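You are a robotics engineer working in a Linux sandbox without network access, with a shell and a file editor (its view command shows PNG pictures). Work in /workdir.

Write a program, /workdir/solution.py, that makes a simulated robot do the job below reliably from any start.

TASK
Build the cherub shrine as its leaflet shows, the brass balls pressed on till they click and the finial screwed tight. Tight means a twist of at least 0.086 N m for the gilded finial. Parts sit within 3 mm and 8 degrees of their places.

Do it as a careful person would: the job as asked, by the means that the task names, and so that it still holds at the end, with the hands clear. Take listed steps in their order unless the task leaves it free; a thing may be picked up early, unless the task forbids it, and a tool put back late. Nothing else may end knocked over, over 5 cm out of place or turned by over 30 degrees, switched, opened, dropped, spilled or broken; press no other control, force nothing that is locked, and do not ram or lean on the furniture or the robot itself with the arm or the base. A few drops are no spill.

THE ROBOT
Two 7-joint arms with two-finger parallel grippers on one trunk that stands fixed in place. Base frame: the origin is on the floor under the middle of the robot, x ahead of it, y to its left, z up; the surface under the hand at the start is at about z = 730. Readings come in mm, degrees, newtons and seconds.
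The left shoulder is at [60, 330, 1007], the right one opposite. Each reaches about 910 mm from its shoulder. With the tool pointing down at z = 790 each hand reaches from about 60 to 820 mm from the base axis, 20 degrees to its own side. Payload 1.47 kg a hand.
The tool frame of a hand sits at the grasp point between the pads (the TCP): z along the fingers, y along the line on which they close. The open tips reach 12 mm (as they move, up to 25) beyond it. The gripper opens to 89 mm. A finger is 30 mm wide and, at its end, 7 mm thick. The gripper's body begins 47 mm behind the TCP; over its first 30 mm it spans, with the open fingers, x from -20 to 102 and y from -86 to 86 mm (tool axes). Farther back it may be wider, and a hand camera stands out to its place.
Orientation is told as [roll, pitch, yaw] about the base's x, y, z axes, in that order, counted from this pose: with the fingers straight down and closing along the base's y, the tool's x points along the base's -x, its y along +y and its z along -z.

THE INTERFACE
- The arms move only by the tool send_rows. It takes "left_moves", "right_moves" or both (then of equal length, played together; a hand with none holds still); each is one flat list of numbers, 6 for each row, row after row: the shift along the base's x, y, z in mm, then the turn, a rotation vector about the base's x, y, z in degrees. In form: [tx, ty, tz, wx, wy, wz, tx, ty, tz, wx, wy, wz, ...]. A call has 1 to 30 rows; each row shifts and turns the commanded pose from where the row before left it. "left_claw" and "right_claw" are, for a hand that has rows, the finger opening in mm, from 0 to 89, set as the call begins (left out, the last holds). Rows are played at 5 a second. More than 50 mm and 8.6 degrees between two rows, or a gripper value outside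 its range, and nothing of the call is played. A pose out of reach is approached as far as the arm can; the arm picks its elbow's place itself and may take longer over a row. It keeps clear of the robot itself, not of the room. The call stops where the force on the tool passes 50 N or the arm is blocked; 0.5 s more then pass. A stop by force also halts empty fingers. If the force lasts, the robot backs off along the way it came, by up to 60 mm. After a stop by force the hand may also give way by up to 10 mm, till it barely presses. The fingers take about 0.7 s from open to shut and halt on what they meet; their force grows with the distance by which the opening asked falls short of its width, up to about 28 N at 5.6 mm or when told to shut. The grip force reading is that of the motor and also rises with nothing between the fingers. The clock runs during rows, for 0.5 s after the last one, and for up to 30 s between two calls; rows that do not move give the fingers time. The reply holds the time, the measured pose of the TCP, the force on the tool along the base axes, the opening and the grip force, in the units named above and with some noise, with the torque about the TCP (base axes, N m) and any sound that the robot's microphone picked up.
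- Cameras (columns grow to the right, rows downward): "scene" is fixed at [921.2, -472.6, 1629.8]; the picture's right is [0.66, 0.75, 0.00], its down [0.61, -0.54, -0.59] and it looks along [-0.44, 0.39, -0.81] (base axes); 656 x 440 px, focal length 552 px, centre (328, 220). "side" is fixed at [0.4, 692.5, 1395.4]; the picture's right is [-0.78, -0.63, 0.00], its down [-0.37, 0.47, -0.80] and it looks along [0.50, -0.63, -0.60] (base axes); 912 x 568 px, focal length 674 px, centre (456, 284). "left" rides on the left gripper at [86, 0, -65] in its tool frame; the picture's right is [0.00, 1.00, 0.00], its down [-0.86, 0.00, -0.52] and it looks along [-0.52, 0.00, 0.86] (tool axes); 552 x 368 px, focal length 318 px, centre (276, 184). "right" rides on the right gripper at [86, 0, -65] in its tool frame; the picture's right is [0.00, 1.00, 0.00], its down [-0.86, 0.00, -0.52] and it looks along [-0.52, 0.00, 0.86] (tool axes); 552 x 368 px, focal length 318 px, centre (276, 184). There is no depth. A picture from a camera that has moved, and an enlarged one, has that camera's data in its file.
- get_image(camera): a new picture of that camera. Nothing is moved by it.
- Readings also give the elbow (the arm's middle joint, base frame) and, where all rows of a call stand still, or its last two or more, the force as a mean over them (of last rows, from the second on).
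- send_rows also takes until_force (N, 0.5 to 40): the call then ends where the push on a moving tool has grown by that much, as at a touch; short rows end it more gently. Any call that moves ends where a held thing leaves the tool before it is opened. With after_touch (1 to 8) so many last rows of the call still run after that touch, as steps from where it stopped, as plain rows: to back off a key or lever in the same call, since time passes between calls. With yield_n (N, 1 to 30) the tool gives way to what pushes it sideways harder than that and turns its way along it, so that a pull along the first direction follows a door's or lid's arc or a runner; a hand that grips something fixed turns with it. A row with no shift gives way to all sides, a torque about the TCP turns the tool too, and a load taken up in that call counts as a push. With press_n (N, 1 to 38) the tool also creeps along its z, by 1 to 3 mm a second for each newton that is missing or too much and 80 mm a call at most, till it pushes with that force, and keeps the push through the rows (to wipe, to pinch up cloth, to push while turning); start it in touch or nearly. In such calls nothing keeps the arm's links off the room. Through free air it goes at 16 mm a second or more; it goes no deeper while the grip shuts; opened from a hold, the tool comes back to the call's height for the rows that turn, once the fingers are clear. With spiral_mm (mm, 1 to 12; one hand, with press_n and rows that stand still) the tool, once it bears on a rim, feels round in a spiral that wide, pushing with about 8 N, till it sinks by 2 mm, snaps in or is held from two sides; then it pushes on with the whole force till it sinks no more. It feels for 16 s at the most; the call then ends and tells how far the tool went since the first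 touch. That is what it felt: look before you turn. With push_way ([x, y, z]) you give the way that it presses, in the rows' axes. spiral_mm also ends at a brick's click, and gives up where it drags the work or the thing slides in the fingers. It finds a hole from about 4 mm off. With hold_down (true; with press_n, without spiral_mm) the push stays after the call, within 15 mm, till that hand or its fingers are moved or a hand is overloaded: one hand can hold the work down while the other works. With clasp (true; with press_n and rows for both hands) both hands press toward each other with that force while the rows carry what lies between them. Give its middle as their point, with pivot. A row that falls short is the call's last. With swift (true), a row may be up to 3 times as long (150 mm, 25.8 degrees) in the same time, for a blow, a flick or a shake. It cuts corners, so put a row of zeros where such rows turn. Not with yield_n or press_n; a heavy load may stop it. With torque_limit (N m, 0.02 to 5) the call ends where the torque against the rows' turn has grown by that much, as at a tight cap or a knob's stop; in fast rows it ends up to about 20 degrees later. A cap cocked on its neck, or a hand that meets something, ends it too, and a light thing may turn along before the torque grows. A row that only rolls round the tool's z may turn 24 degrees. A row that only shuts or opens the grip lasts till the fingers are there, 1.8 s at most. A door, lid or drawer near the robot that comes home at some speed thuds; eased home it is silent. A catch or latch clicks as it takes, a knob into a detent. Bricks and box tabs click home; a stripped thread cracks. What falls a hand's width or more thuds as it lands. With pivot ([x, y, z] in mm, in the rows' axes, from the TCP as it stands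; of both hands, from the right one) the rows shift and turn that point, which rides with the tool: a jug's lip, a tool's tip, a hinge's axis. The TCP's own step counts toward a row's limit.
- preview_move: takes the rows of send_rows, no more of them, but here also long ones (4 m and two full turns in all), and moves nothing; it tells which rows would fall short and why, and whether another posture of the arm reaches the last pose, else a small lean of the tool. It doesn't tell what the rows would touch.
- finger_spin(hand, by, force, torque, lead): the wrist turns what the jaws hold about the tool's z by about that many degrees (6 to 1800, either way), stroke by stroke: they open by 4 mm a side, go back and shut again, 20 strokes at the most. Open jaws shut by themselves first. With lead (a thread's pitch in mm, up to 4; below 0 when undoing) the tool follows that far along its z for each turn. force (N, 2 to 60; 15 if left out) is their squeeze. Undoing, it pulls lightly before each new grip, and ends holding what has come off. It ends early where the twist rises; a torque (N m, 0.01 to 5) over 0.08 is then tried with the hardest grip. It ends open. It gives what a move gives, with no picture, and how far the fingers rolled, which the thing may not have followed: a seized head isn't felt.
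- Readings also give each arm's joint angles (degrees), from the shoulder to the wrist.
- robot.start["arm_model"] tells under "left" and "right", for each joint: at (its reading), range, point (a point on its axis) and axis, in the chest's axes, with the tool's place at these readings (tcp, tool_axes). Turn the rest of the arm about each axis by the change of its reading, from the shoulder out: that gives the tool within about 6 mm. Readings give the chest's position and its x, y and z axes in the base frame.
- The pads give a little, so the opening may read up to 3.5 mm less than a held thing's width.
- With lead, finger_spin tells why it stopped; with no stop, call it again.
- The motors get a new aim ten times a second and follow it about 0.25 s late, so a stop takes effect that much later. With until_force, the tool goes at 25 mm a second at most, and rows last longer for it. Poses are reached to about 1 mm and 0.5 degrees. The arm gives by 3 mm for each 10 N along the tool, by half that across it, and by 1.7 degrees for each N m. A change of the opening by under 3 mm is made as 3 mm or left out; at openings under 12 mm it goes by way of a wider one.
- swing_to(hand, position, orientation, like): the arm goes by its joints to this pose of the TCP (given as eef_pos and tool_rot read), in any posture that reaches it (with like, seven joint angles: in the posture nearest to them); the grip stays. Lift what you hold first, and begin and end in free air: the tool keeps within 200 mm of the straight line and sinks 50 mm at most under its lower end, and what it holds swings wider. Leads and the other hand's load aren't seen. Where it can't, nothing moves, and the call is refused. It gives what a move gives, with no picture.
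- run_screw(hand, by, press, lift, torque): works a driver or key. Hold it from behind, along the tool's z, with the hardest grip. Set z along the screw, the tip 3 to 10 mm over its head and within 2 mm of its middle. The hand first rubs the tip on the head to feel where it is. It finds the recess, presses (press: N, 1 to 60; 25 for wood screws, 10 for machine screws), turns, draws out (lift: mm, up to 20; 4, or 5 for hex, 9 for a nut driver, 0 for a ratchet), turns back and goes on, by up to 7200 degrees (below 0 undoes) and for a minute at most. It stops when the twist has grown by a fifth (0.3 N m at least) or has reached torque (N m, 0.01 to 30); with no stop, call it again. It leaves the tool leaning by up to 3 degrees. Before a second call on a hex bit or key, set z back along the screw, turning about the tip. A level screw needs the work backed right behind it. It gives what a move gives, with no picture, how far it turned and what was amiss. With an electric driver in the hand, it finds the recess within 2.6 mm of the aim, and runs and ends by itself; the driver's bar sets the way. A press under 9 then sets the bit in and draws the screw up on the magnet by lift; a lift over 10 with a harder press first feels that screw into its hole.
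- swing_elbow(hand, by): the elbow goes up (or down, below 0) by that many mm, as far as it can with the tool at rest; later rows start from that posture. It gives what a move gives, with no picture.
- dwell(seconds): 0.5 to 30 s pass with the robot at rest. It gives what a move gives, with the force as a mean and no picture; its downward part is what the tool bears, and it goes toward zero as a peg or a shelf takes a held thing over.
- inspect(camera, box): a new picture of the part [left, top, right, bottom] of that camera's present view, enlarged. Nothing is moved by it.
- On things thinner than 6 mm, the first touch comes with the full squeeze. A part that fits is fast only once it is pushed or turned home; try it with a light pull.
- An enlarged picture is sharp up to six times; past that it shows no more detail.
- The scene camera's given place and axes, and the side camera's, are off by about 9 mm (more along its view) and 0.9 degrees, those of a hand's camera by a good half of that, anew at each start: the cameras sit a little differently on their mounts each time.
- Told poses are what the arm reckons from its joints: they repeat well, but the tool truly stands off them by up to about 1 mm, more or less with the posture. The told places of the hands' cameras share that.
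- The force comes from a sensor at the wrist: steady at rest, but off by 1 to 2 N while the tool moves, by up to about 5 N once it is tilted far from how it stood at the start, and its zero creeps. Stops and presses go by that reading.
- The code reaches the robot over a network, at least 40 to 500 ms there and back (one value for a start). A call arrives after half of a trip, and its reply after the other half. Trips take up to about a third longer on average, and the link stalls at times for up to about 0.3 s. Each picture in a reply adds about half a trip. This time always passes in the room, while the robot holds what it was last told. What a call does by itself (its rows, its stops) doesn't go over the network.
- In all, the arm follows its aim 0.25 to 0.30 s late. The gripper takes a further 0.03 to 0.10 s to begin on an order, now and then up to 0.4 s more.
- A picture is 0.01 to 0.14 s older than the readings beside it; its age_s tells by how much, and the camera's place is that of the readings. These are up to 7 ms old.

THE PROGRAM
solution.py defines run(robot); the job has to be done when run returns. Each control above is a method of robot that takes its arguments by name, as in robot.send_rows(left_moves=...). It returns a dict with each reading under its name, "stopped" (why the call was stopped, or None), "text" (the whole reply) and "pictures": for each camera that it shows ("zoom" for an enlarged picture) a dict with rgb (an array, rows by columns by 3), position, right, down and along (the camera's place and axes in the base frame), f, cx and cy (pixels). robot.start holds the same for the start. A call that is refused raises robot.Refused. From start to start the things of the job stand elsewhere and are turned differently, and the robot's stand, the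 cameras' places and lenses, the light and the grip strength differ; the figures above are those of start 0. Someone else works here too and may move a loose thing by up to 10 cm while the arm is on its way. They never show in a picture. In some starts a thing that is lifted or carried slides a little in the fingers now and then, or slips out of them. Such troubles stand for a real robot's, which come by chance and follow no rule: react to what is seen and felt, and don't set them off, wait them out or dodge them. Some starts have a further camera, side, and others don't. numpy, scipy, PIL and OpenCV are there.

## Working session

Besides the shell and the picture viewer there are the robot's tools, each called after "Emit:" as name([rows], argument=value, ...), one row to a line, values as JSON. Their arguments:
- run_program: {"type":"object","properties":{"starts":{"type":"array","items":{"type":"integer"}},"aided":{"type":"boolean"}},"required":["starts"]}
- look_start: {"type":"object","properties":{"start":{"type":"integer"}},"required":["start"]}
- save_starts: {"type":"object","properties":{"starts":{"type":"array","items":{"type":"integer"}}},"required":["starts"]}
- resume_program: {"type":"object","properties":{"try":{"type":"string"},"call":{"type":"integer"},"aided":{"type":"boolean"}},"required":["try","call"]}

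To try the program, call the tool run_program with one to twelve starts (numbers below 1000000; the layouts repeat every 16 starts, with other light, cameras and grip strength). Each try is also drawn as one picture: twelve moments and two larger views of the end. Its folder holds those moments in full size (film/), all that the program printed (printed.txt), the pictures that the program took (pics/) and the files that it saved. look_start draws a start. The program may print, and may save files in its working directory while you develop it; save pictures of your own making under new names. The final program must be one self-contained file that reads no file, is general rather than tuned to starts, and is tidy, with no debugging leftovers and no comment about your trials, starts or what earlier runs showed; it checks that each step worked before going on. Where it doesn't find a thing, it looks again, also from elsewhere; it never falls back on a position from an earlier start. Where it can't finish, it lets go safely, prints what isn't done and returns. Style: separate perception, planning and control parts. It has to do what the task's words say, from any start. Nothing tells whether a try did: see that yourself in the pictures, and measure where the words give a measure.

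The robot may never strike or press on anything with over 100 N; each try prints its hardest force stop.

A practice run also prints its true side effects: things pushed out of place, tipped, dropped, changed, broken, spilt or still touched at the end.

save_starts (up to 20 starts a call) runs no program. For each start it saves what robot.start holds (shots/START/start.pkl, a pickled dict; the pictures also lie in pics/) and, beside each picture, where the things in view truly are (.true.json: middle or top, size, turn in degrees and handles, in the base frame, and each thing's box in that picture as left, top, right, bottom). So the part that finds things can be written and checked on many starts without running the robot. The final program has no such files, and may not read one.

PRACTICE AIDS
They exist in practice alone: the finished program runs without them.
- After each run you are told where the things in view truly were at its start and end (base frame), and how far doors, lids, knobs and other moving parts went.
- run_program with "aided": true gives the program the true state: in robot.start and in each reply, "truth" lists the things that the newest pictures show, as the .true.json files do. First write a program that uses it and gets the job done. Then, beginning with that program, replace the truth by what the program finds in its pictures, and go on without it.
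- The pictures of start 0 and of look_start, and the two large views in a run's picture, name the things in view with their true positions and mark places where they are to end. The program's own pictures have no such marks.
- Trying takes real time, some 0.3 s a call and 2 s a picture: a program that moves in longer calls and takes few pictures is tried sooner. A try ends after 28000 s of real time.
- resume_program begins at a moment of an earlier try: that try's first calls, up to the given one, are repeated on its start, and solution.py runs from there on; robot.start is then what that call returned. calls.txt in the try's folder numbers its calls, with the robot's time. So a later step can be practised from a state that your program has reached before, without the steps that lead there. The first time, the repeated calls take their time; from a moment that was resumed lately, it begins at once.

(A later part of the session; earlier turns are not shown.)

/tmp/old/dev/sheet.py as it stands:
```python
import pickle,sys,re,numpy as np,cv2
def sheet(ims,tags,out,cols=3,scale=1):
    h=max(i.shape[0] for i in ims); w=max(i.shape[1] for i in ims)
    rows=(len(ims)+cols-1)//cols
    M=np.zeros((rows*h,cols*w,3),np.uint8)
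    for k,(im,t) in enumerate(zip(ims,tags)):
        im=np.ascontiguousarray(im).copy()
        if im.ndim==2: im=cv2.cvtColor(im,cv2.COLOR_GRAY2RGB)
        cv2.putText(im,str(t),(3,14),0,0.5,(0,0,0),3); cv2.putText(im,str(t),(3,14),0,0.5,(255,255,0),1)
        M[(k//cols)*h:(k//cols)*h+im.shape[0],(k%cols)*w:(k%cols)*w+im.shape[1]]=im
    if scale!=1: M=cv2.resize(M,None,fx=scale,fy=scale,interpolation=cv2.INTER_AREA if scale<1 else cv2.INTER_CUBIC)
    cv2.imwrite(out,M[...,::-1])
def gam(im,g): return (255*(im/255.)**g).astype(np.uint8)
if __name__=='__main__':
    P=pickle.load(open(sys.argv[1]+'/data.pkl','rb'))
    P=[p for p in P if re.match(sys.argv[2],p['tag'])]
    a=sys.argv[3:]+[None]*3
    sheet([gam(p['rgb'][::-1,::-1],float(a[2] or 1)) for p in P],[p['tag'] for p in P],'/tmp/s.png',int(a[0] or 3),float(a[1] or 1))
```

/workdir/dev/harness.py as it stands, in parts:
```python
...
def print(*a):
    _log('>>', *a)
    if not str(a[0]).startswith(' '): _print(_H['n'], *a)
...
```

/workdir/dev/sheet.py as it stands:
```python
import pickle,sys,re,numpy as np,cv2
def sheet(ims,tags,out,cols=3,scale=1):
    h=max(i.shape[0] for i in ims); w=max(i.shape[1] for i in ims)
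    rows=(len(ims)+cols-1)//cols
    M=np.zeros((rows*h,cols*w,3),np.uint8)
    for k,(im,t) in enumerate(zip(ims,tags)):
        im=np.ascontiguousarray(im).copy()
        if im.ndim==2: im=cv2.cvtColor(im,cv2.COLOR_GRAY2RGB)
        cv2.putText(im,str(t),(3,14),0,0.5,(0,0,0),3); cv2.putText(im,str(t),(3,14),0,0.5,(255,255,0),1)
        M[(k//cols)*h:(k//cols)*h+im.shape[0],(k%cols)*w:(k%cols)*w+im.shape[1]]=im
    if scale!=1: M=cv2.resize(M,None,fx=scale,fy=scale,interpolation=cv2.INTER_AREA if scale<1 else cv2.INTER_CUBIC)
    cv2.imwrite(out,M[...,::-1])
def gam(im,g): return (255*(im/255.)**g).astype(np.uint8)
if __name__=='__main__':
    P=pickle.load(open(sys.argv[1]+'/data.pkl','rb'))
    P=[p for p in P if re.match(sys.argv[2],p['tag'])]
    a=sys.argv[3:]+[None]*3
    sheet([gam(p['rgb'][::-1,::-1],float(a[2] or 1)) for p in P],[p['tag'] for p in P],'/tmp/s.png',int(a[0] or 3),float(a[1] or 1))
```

View /tmp/e1.png

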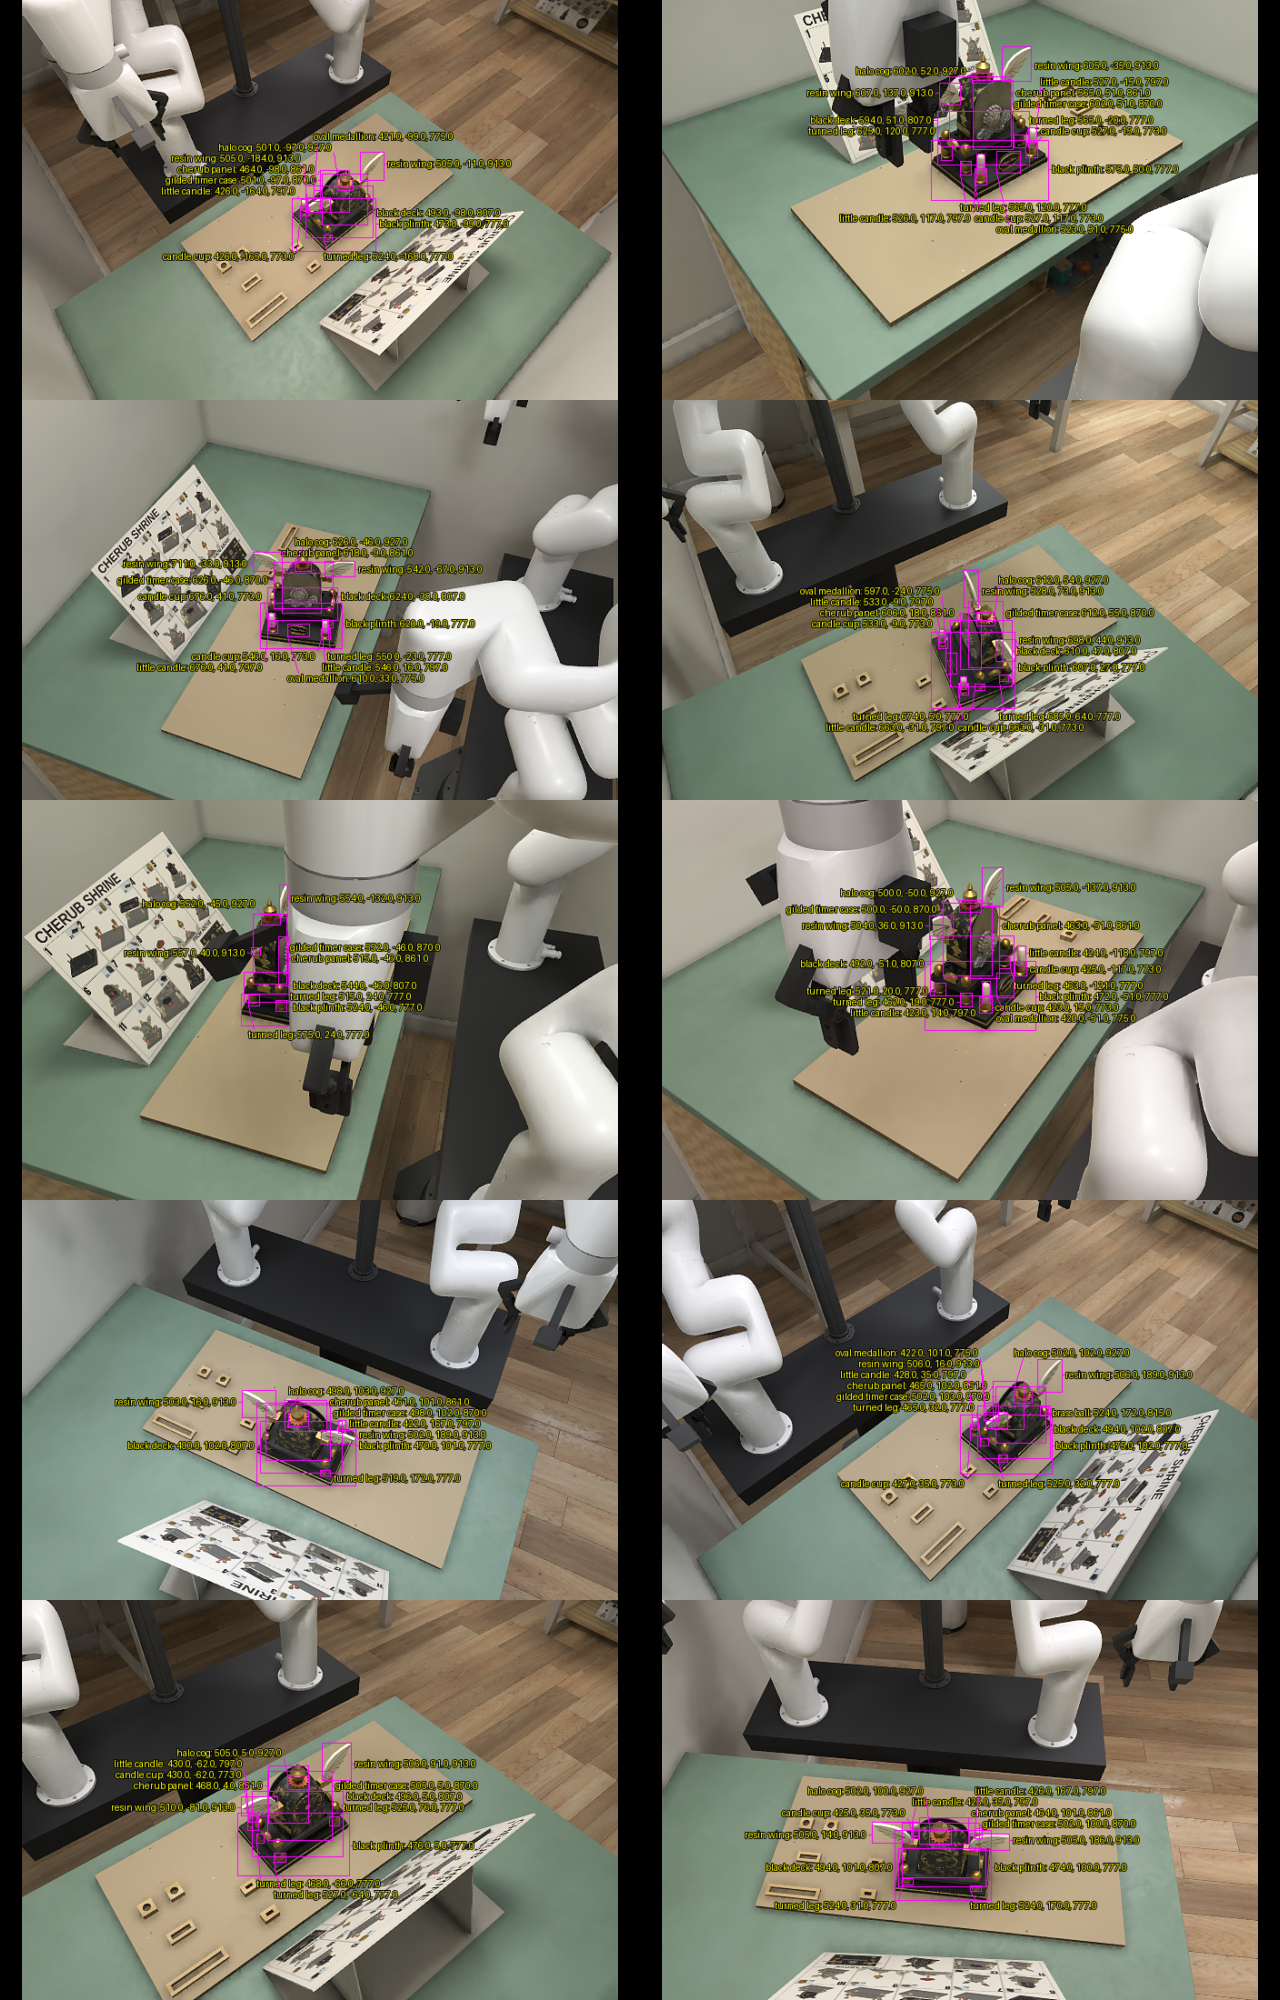

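View /tmp/e2.png

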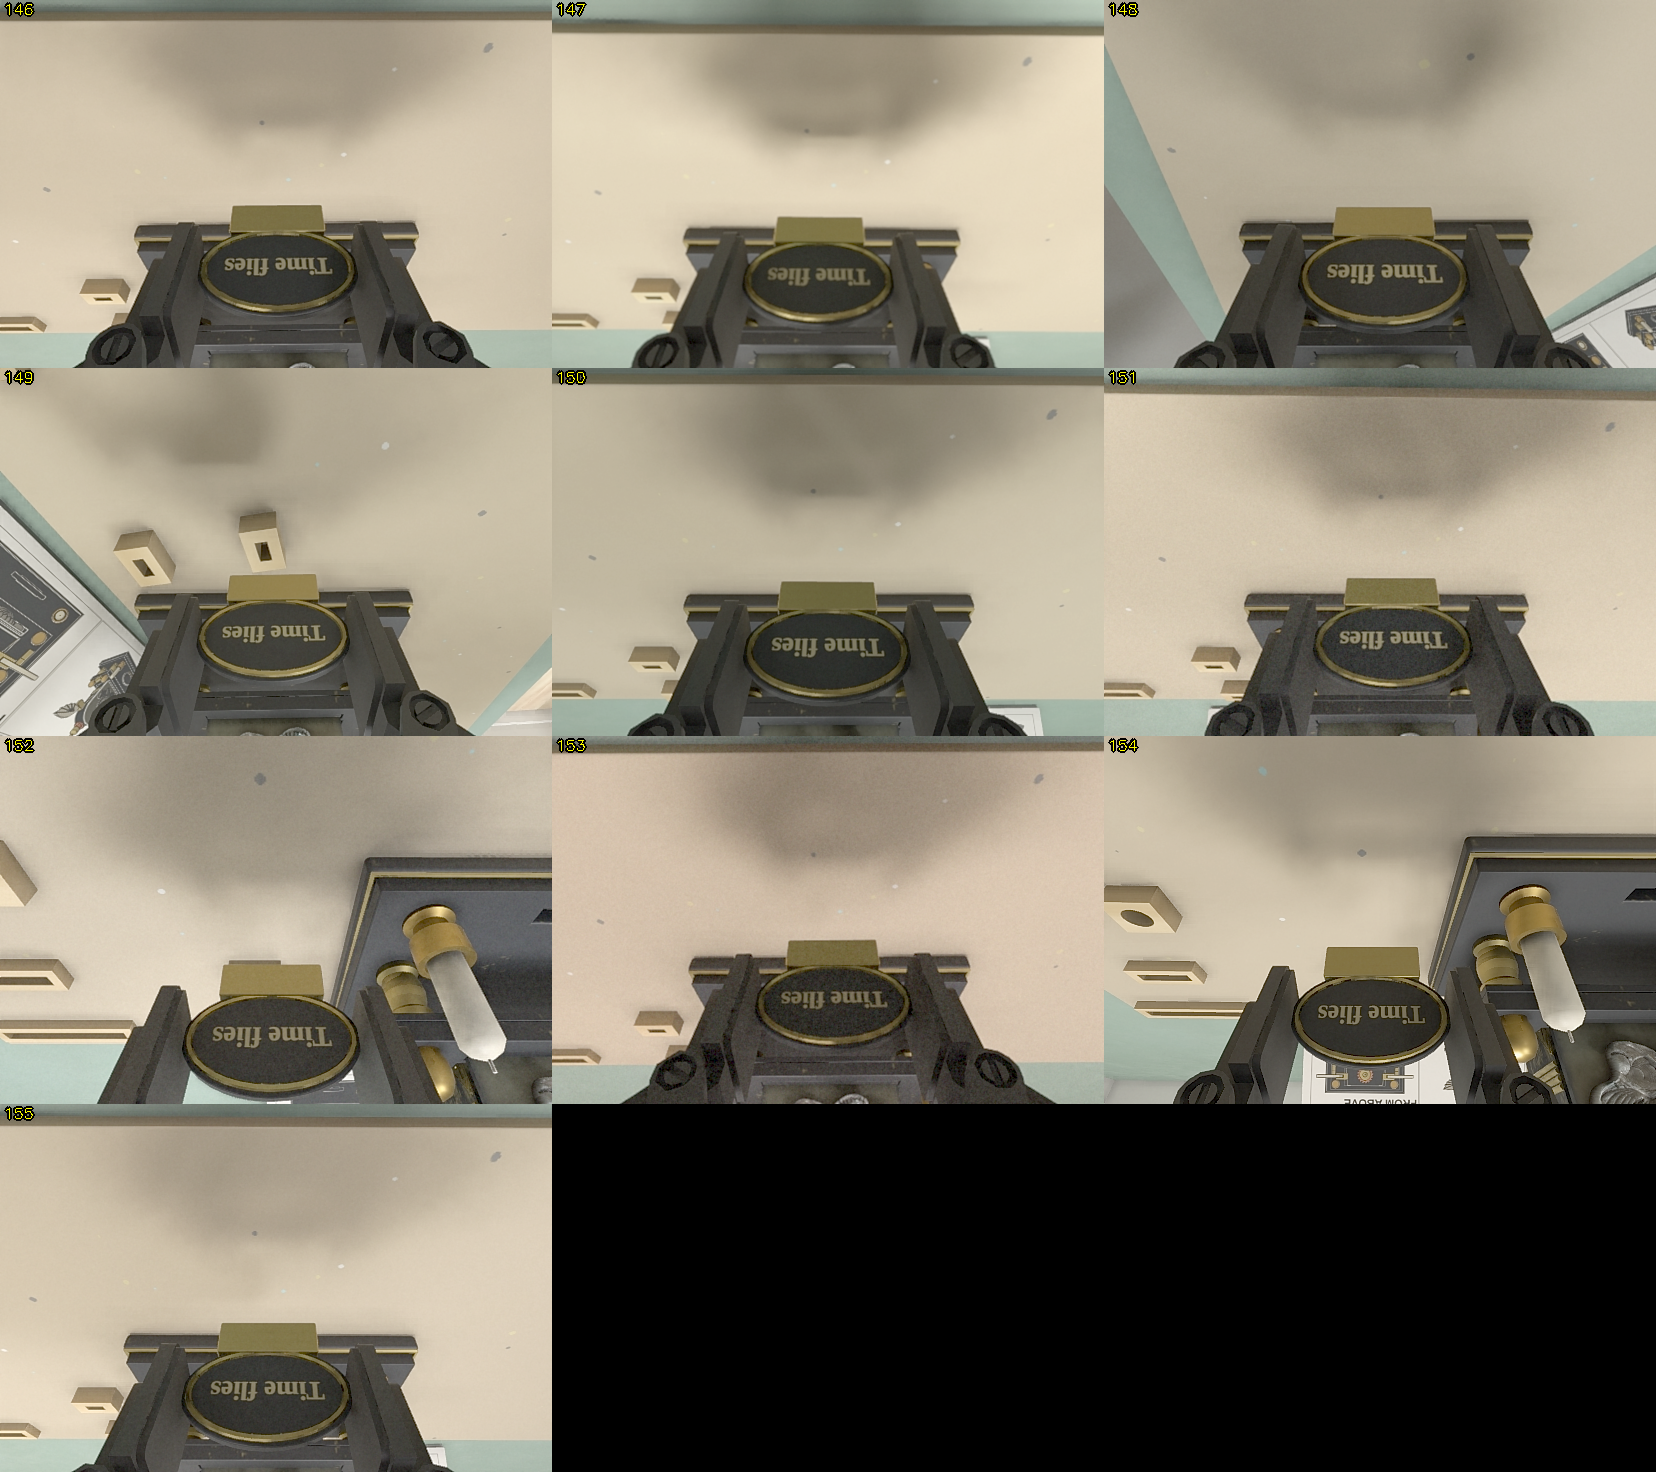

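```bash
cd /workdir/dev; cat > /tmp/x.py <<'E'
import cv2,glob,os
from sheet import sheet,gam
fs=sorted(glob.glob('/workdir/runs/065_start153/pics/*.png'),key=lambda f:int(os.path.basename(f).split('_')[0]))[-9:]
sheet([gam(cv2.imread(f)[...,::-1],.55) for f in fs],[os.path.basename(f) for f in fs],'/tmp/e3.png',3,1)
E
python3 - < /tmp/x.py; cd /workdir; grep -n "open(\|pickle\|truth\|imwrite\|/workdir" solution.py | head; python3 -m py_compile solution.py && md5sum solution.py
```

```text
a1199ae2247df22b10ae405c6e1238e9  solution.py
```

View /tmp/e3.png

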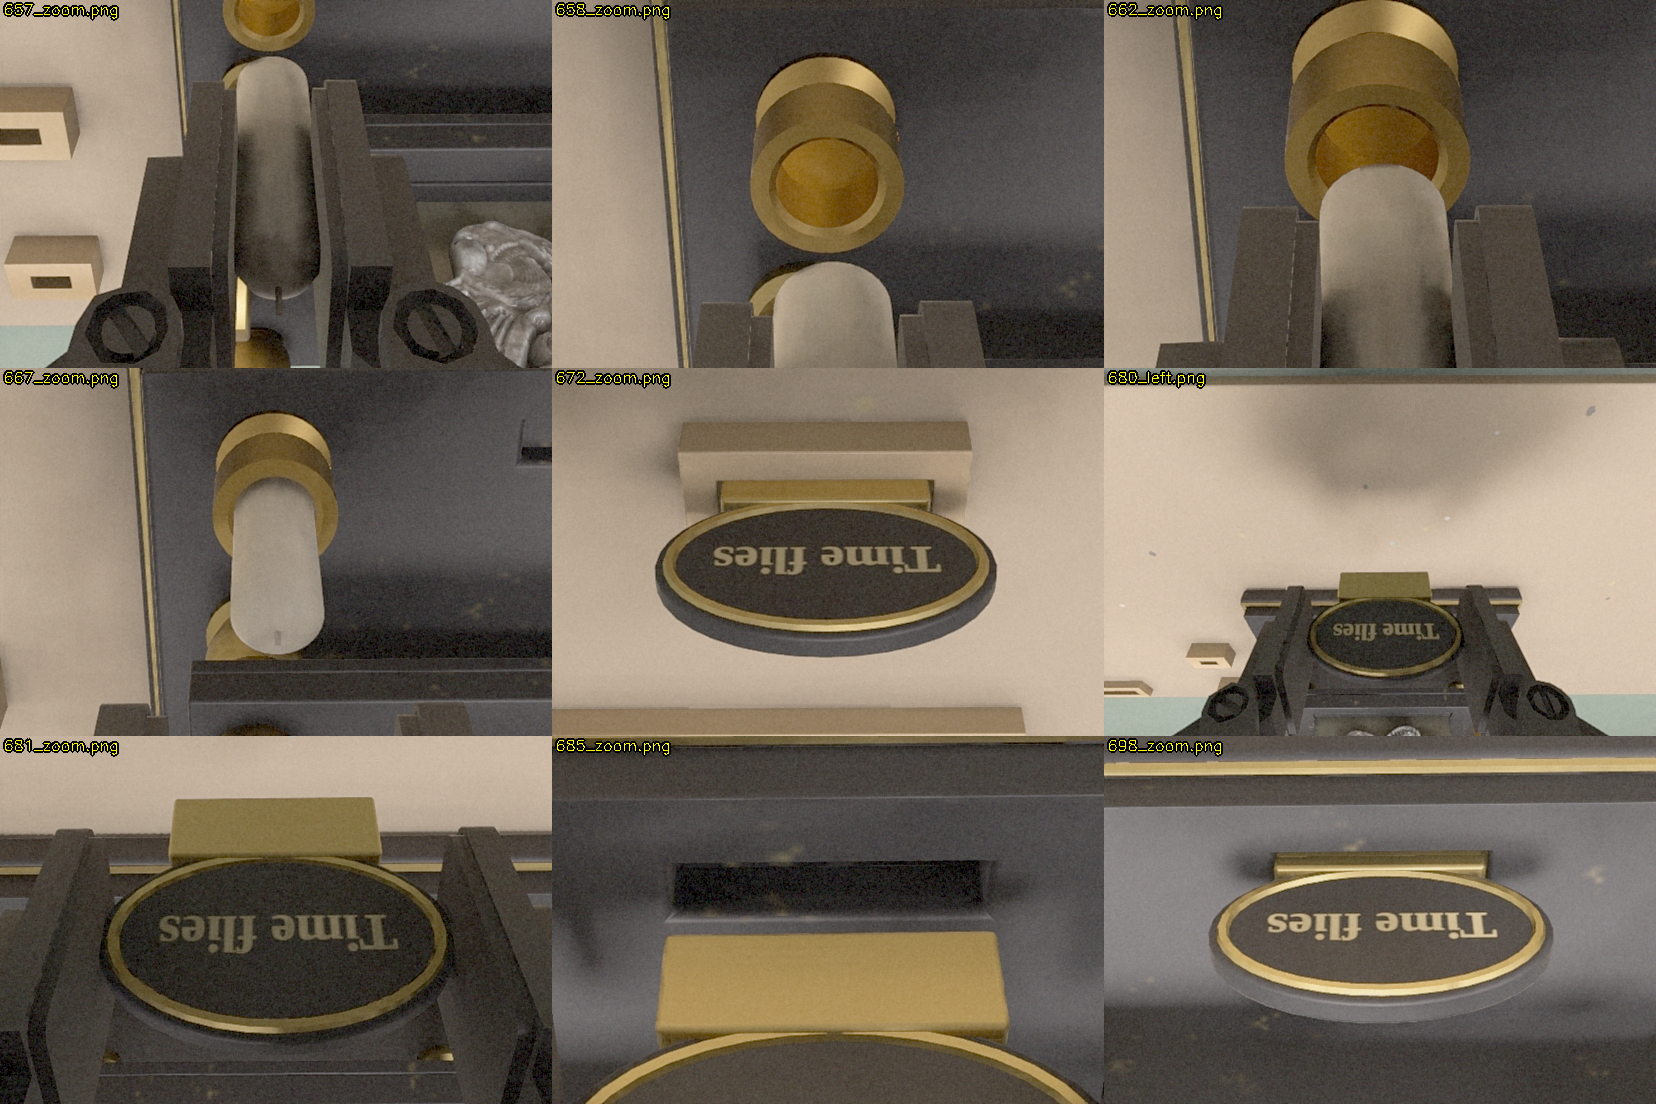

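```bash
cd /workdir/dev; cat > /tmp/x.py <<'E'
import cv2,glob,os,numpy as np
from sheet import sheet,gam
fs=sorted(glob.glob('/workdir/runs/065_start153/pics/*.png'),key=lambda f:int(os.path.basename(f).split('_')[0]))[-15:-9]
sheet([gam(cv2.imread(f)[...,::-1],.55) for f in fs],[os.path.basename(f) for f in fs],'/tmp/e3.png',3,1)
a=cv2.imread('/tmp/e3.png'); f=sorted(glob.glob('/workdir/runs/065_start153/film/*.png'))[-1]; b=cv2.imread(f); print(f,b.shape)
h,w=b.shape[:2]; c=cv2.resize(gam(b[int(.35*h):int(.8*h),int(.42*w):int(.78*w)],.6),(828,690),interpolation=cv2.INTER_CUBIC)
d=cv2.resize(cv2.imread('/workdir/runs/065_start153/film.png')[600:1000,640:1280],(a.shape[1]-828,690))
cv2.imwrite('/tmp/e3.png',np.vstack([a,np.hstack([c,d])]))
E
python3 - < /tmp/x.py
```

```text
/workdir/runs/065_start153/film/11_1142s.png (400, 640, 3)
```

View /tmp/e3.png

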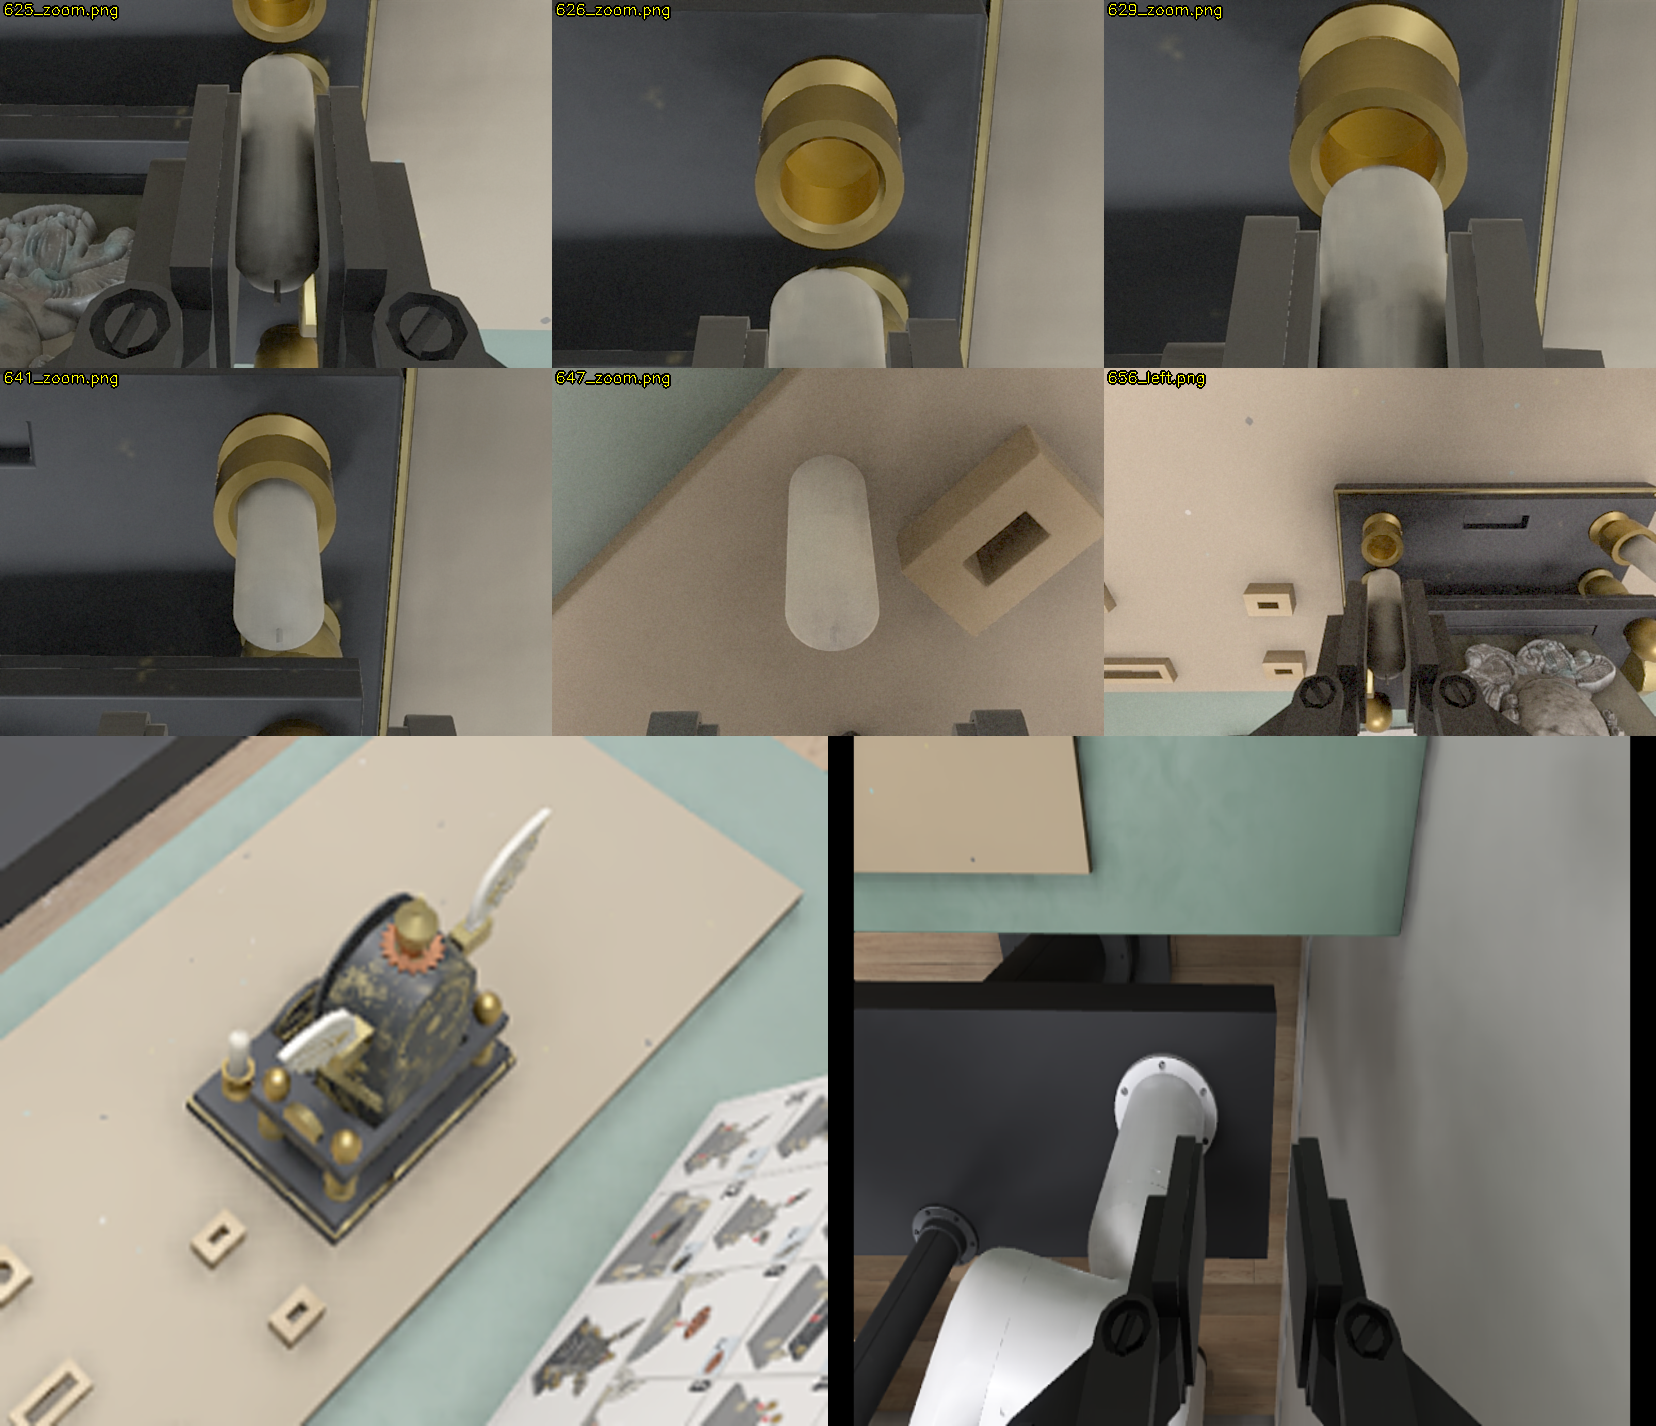

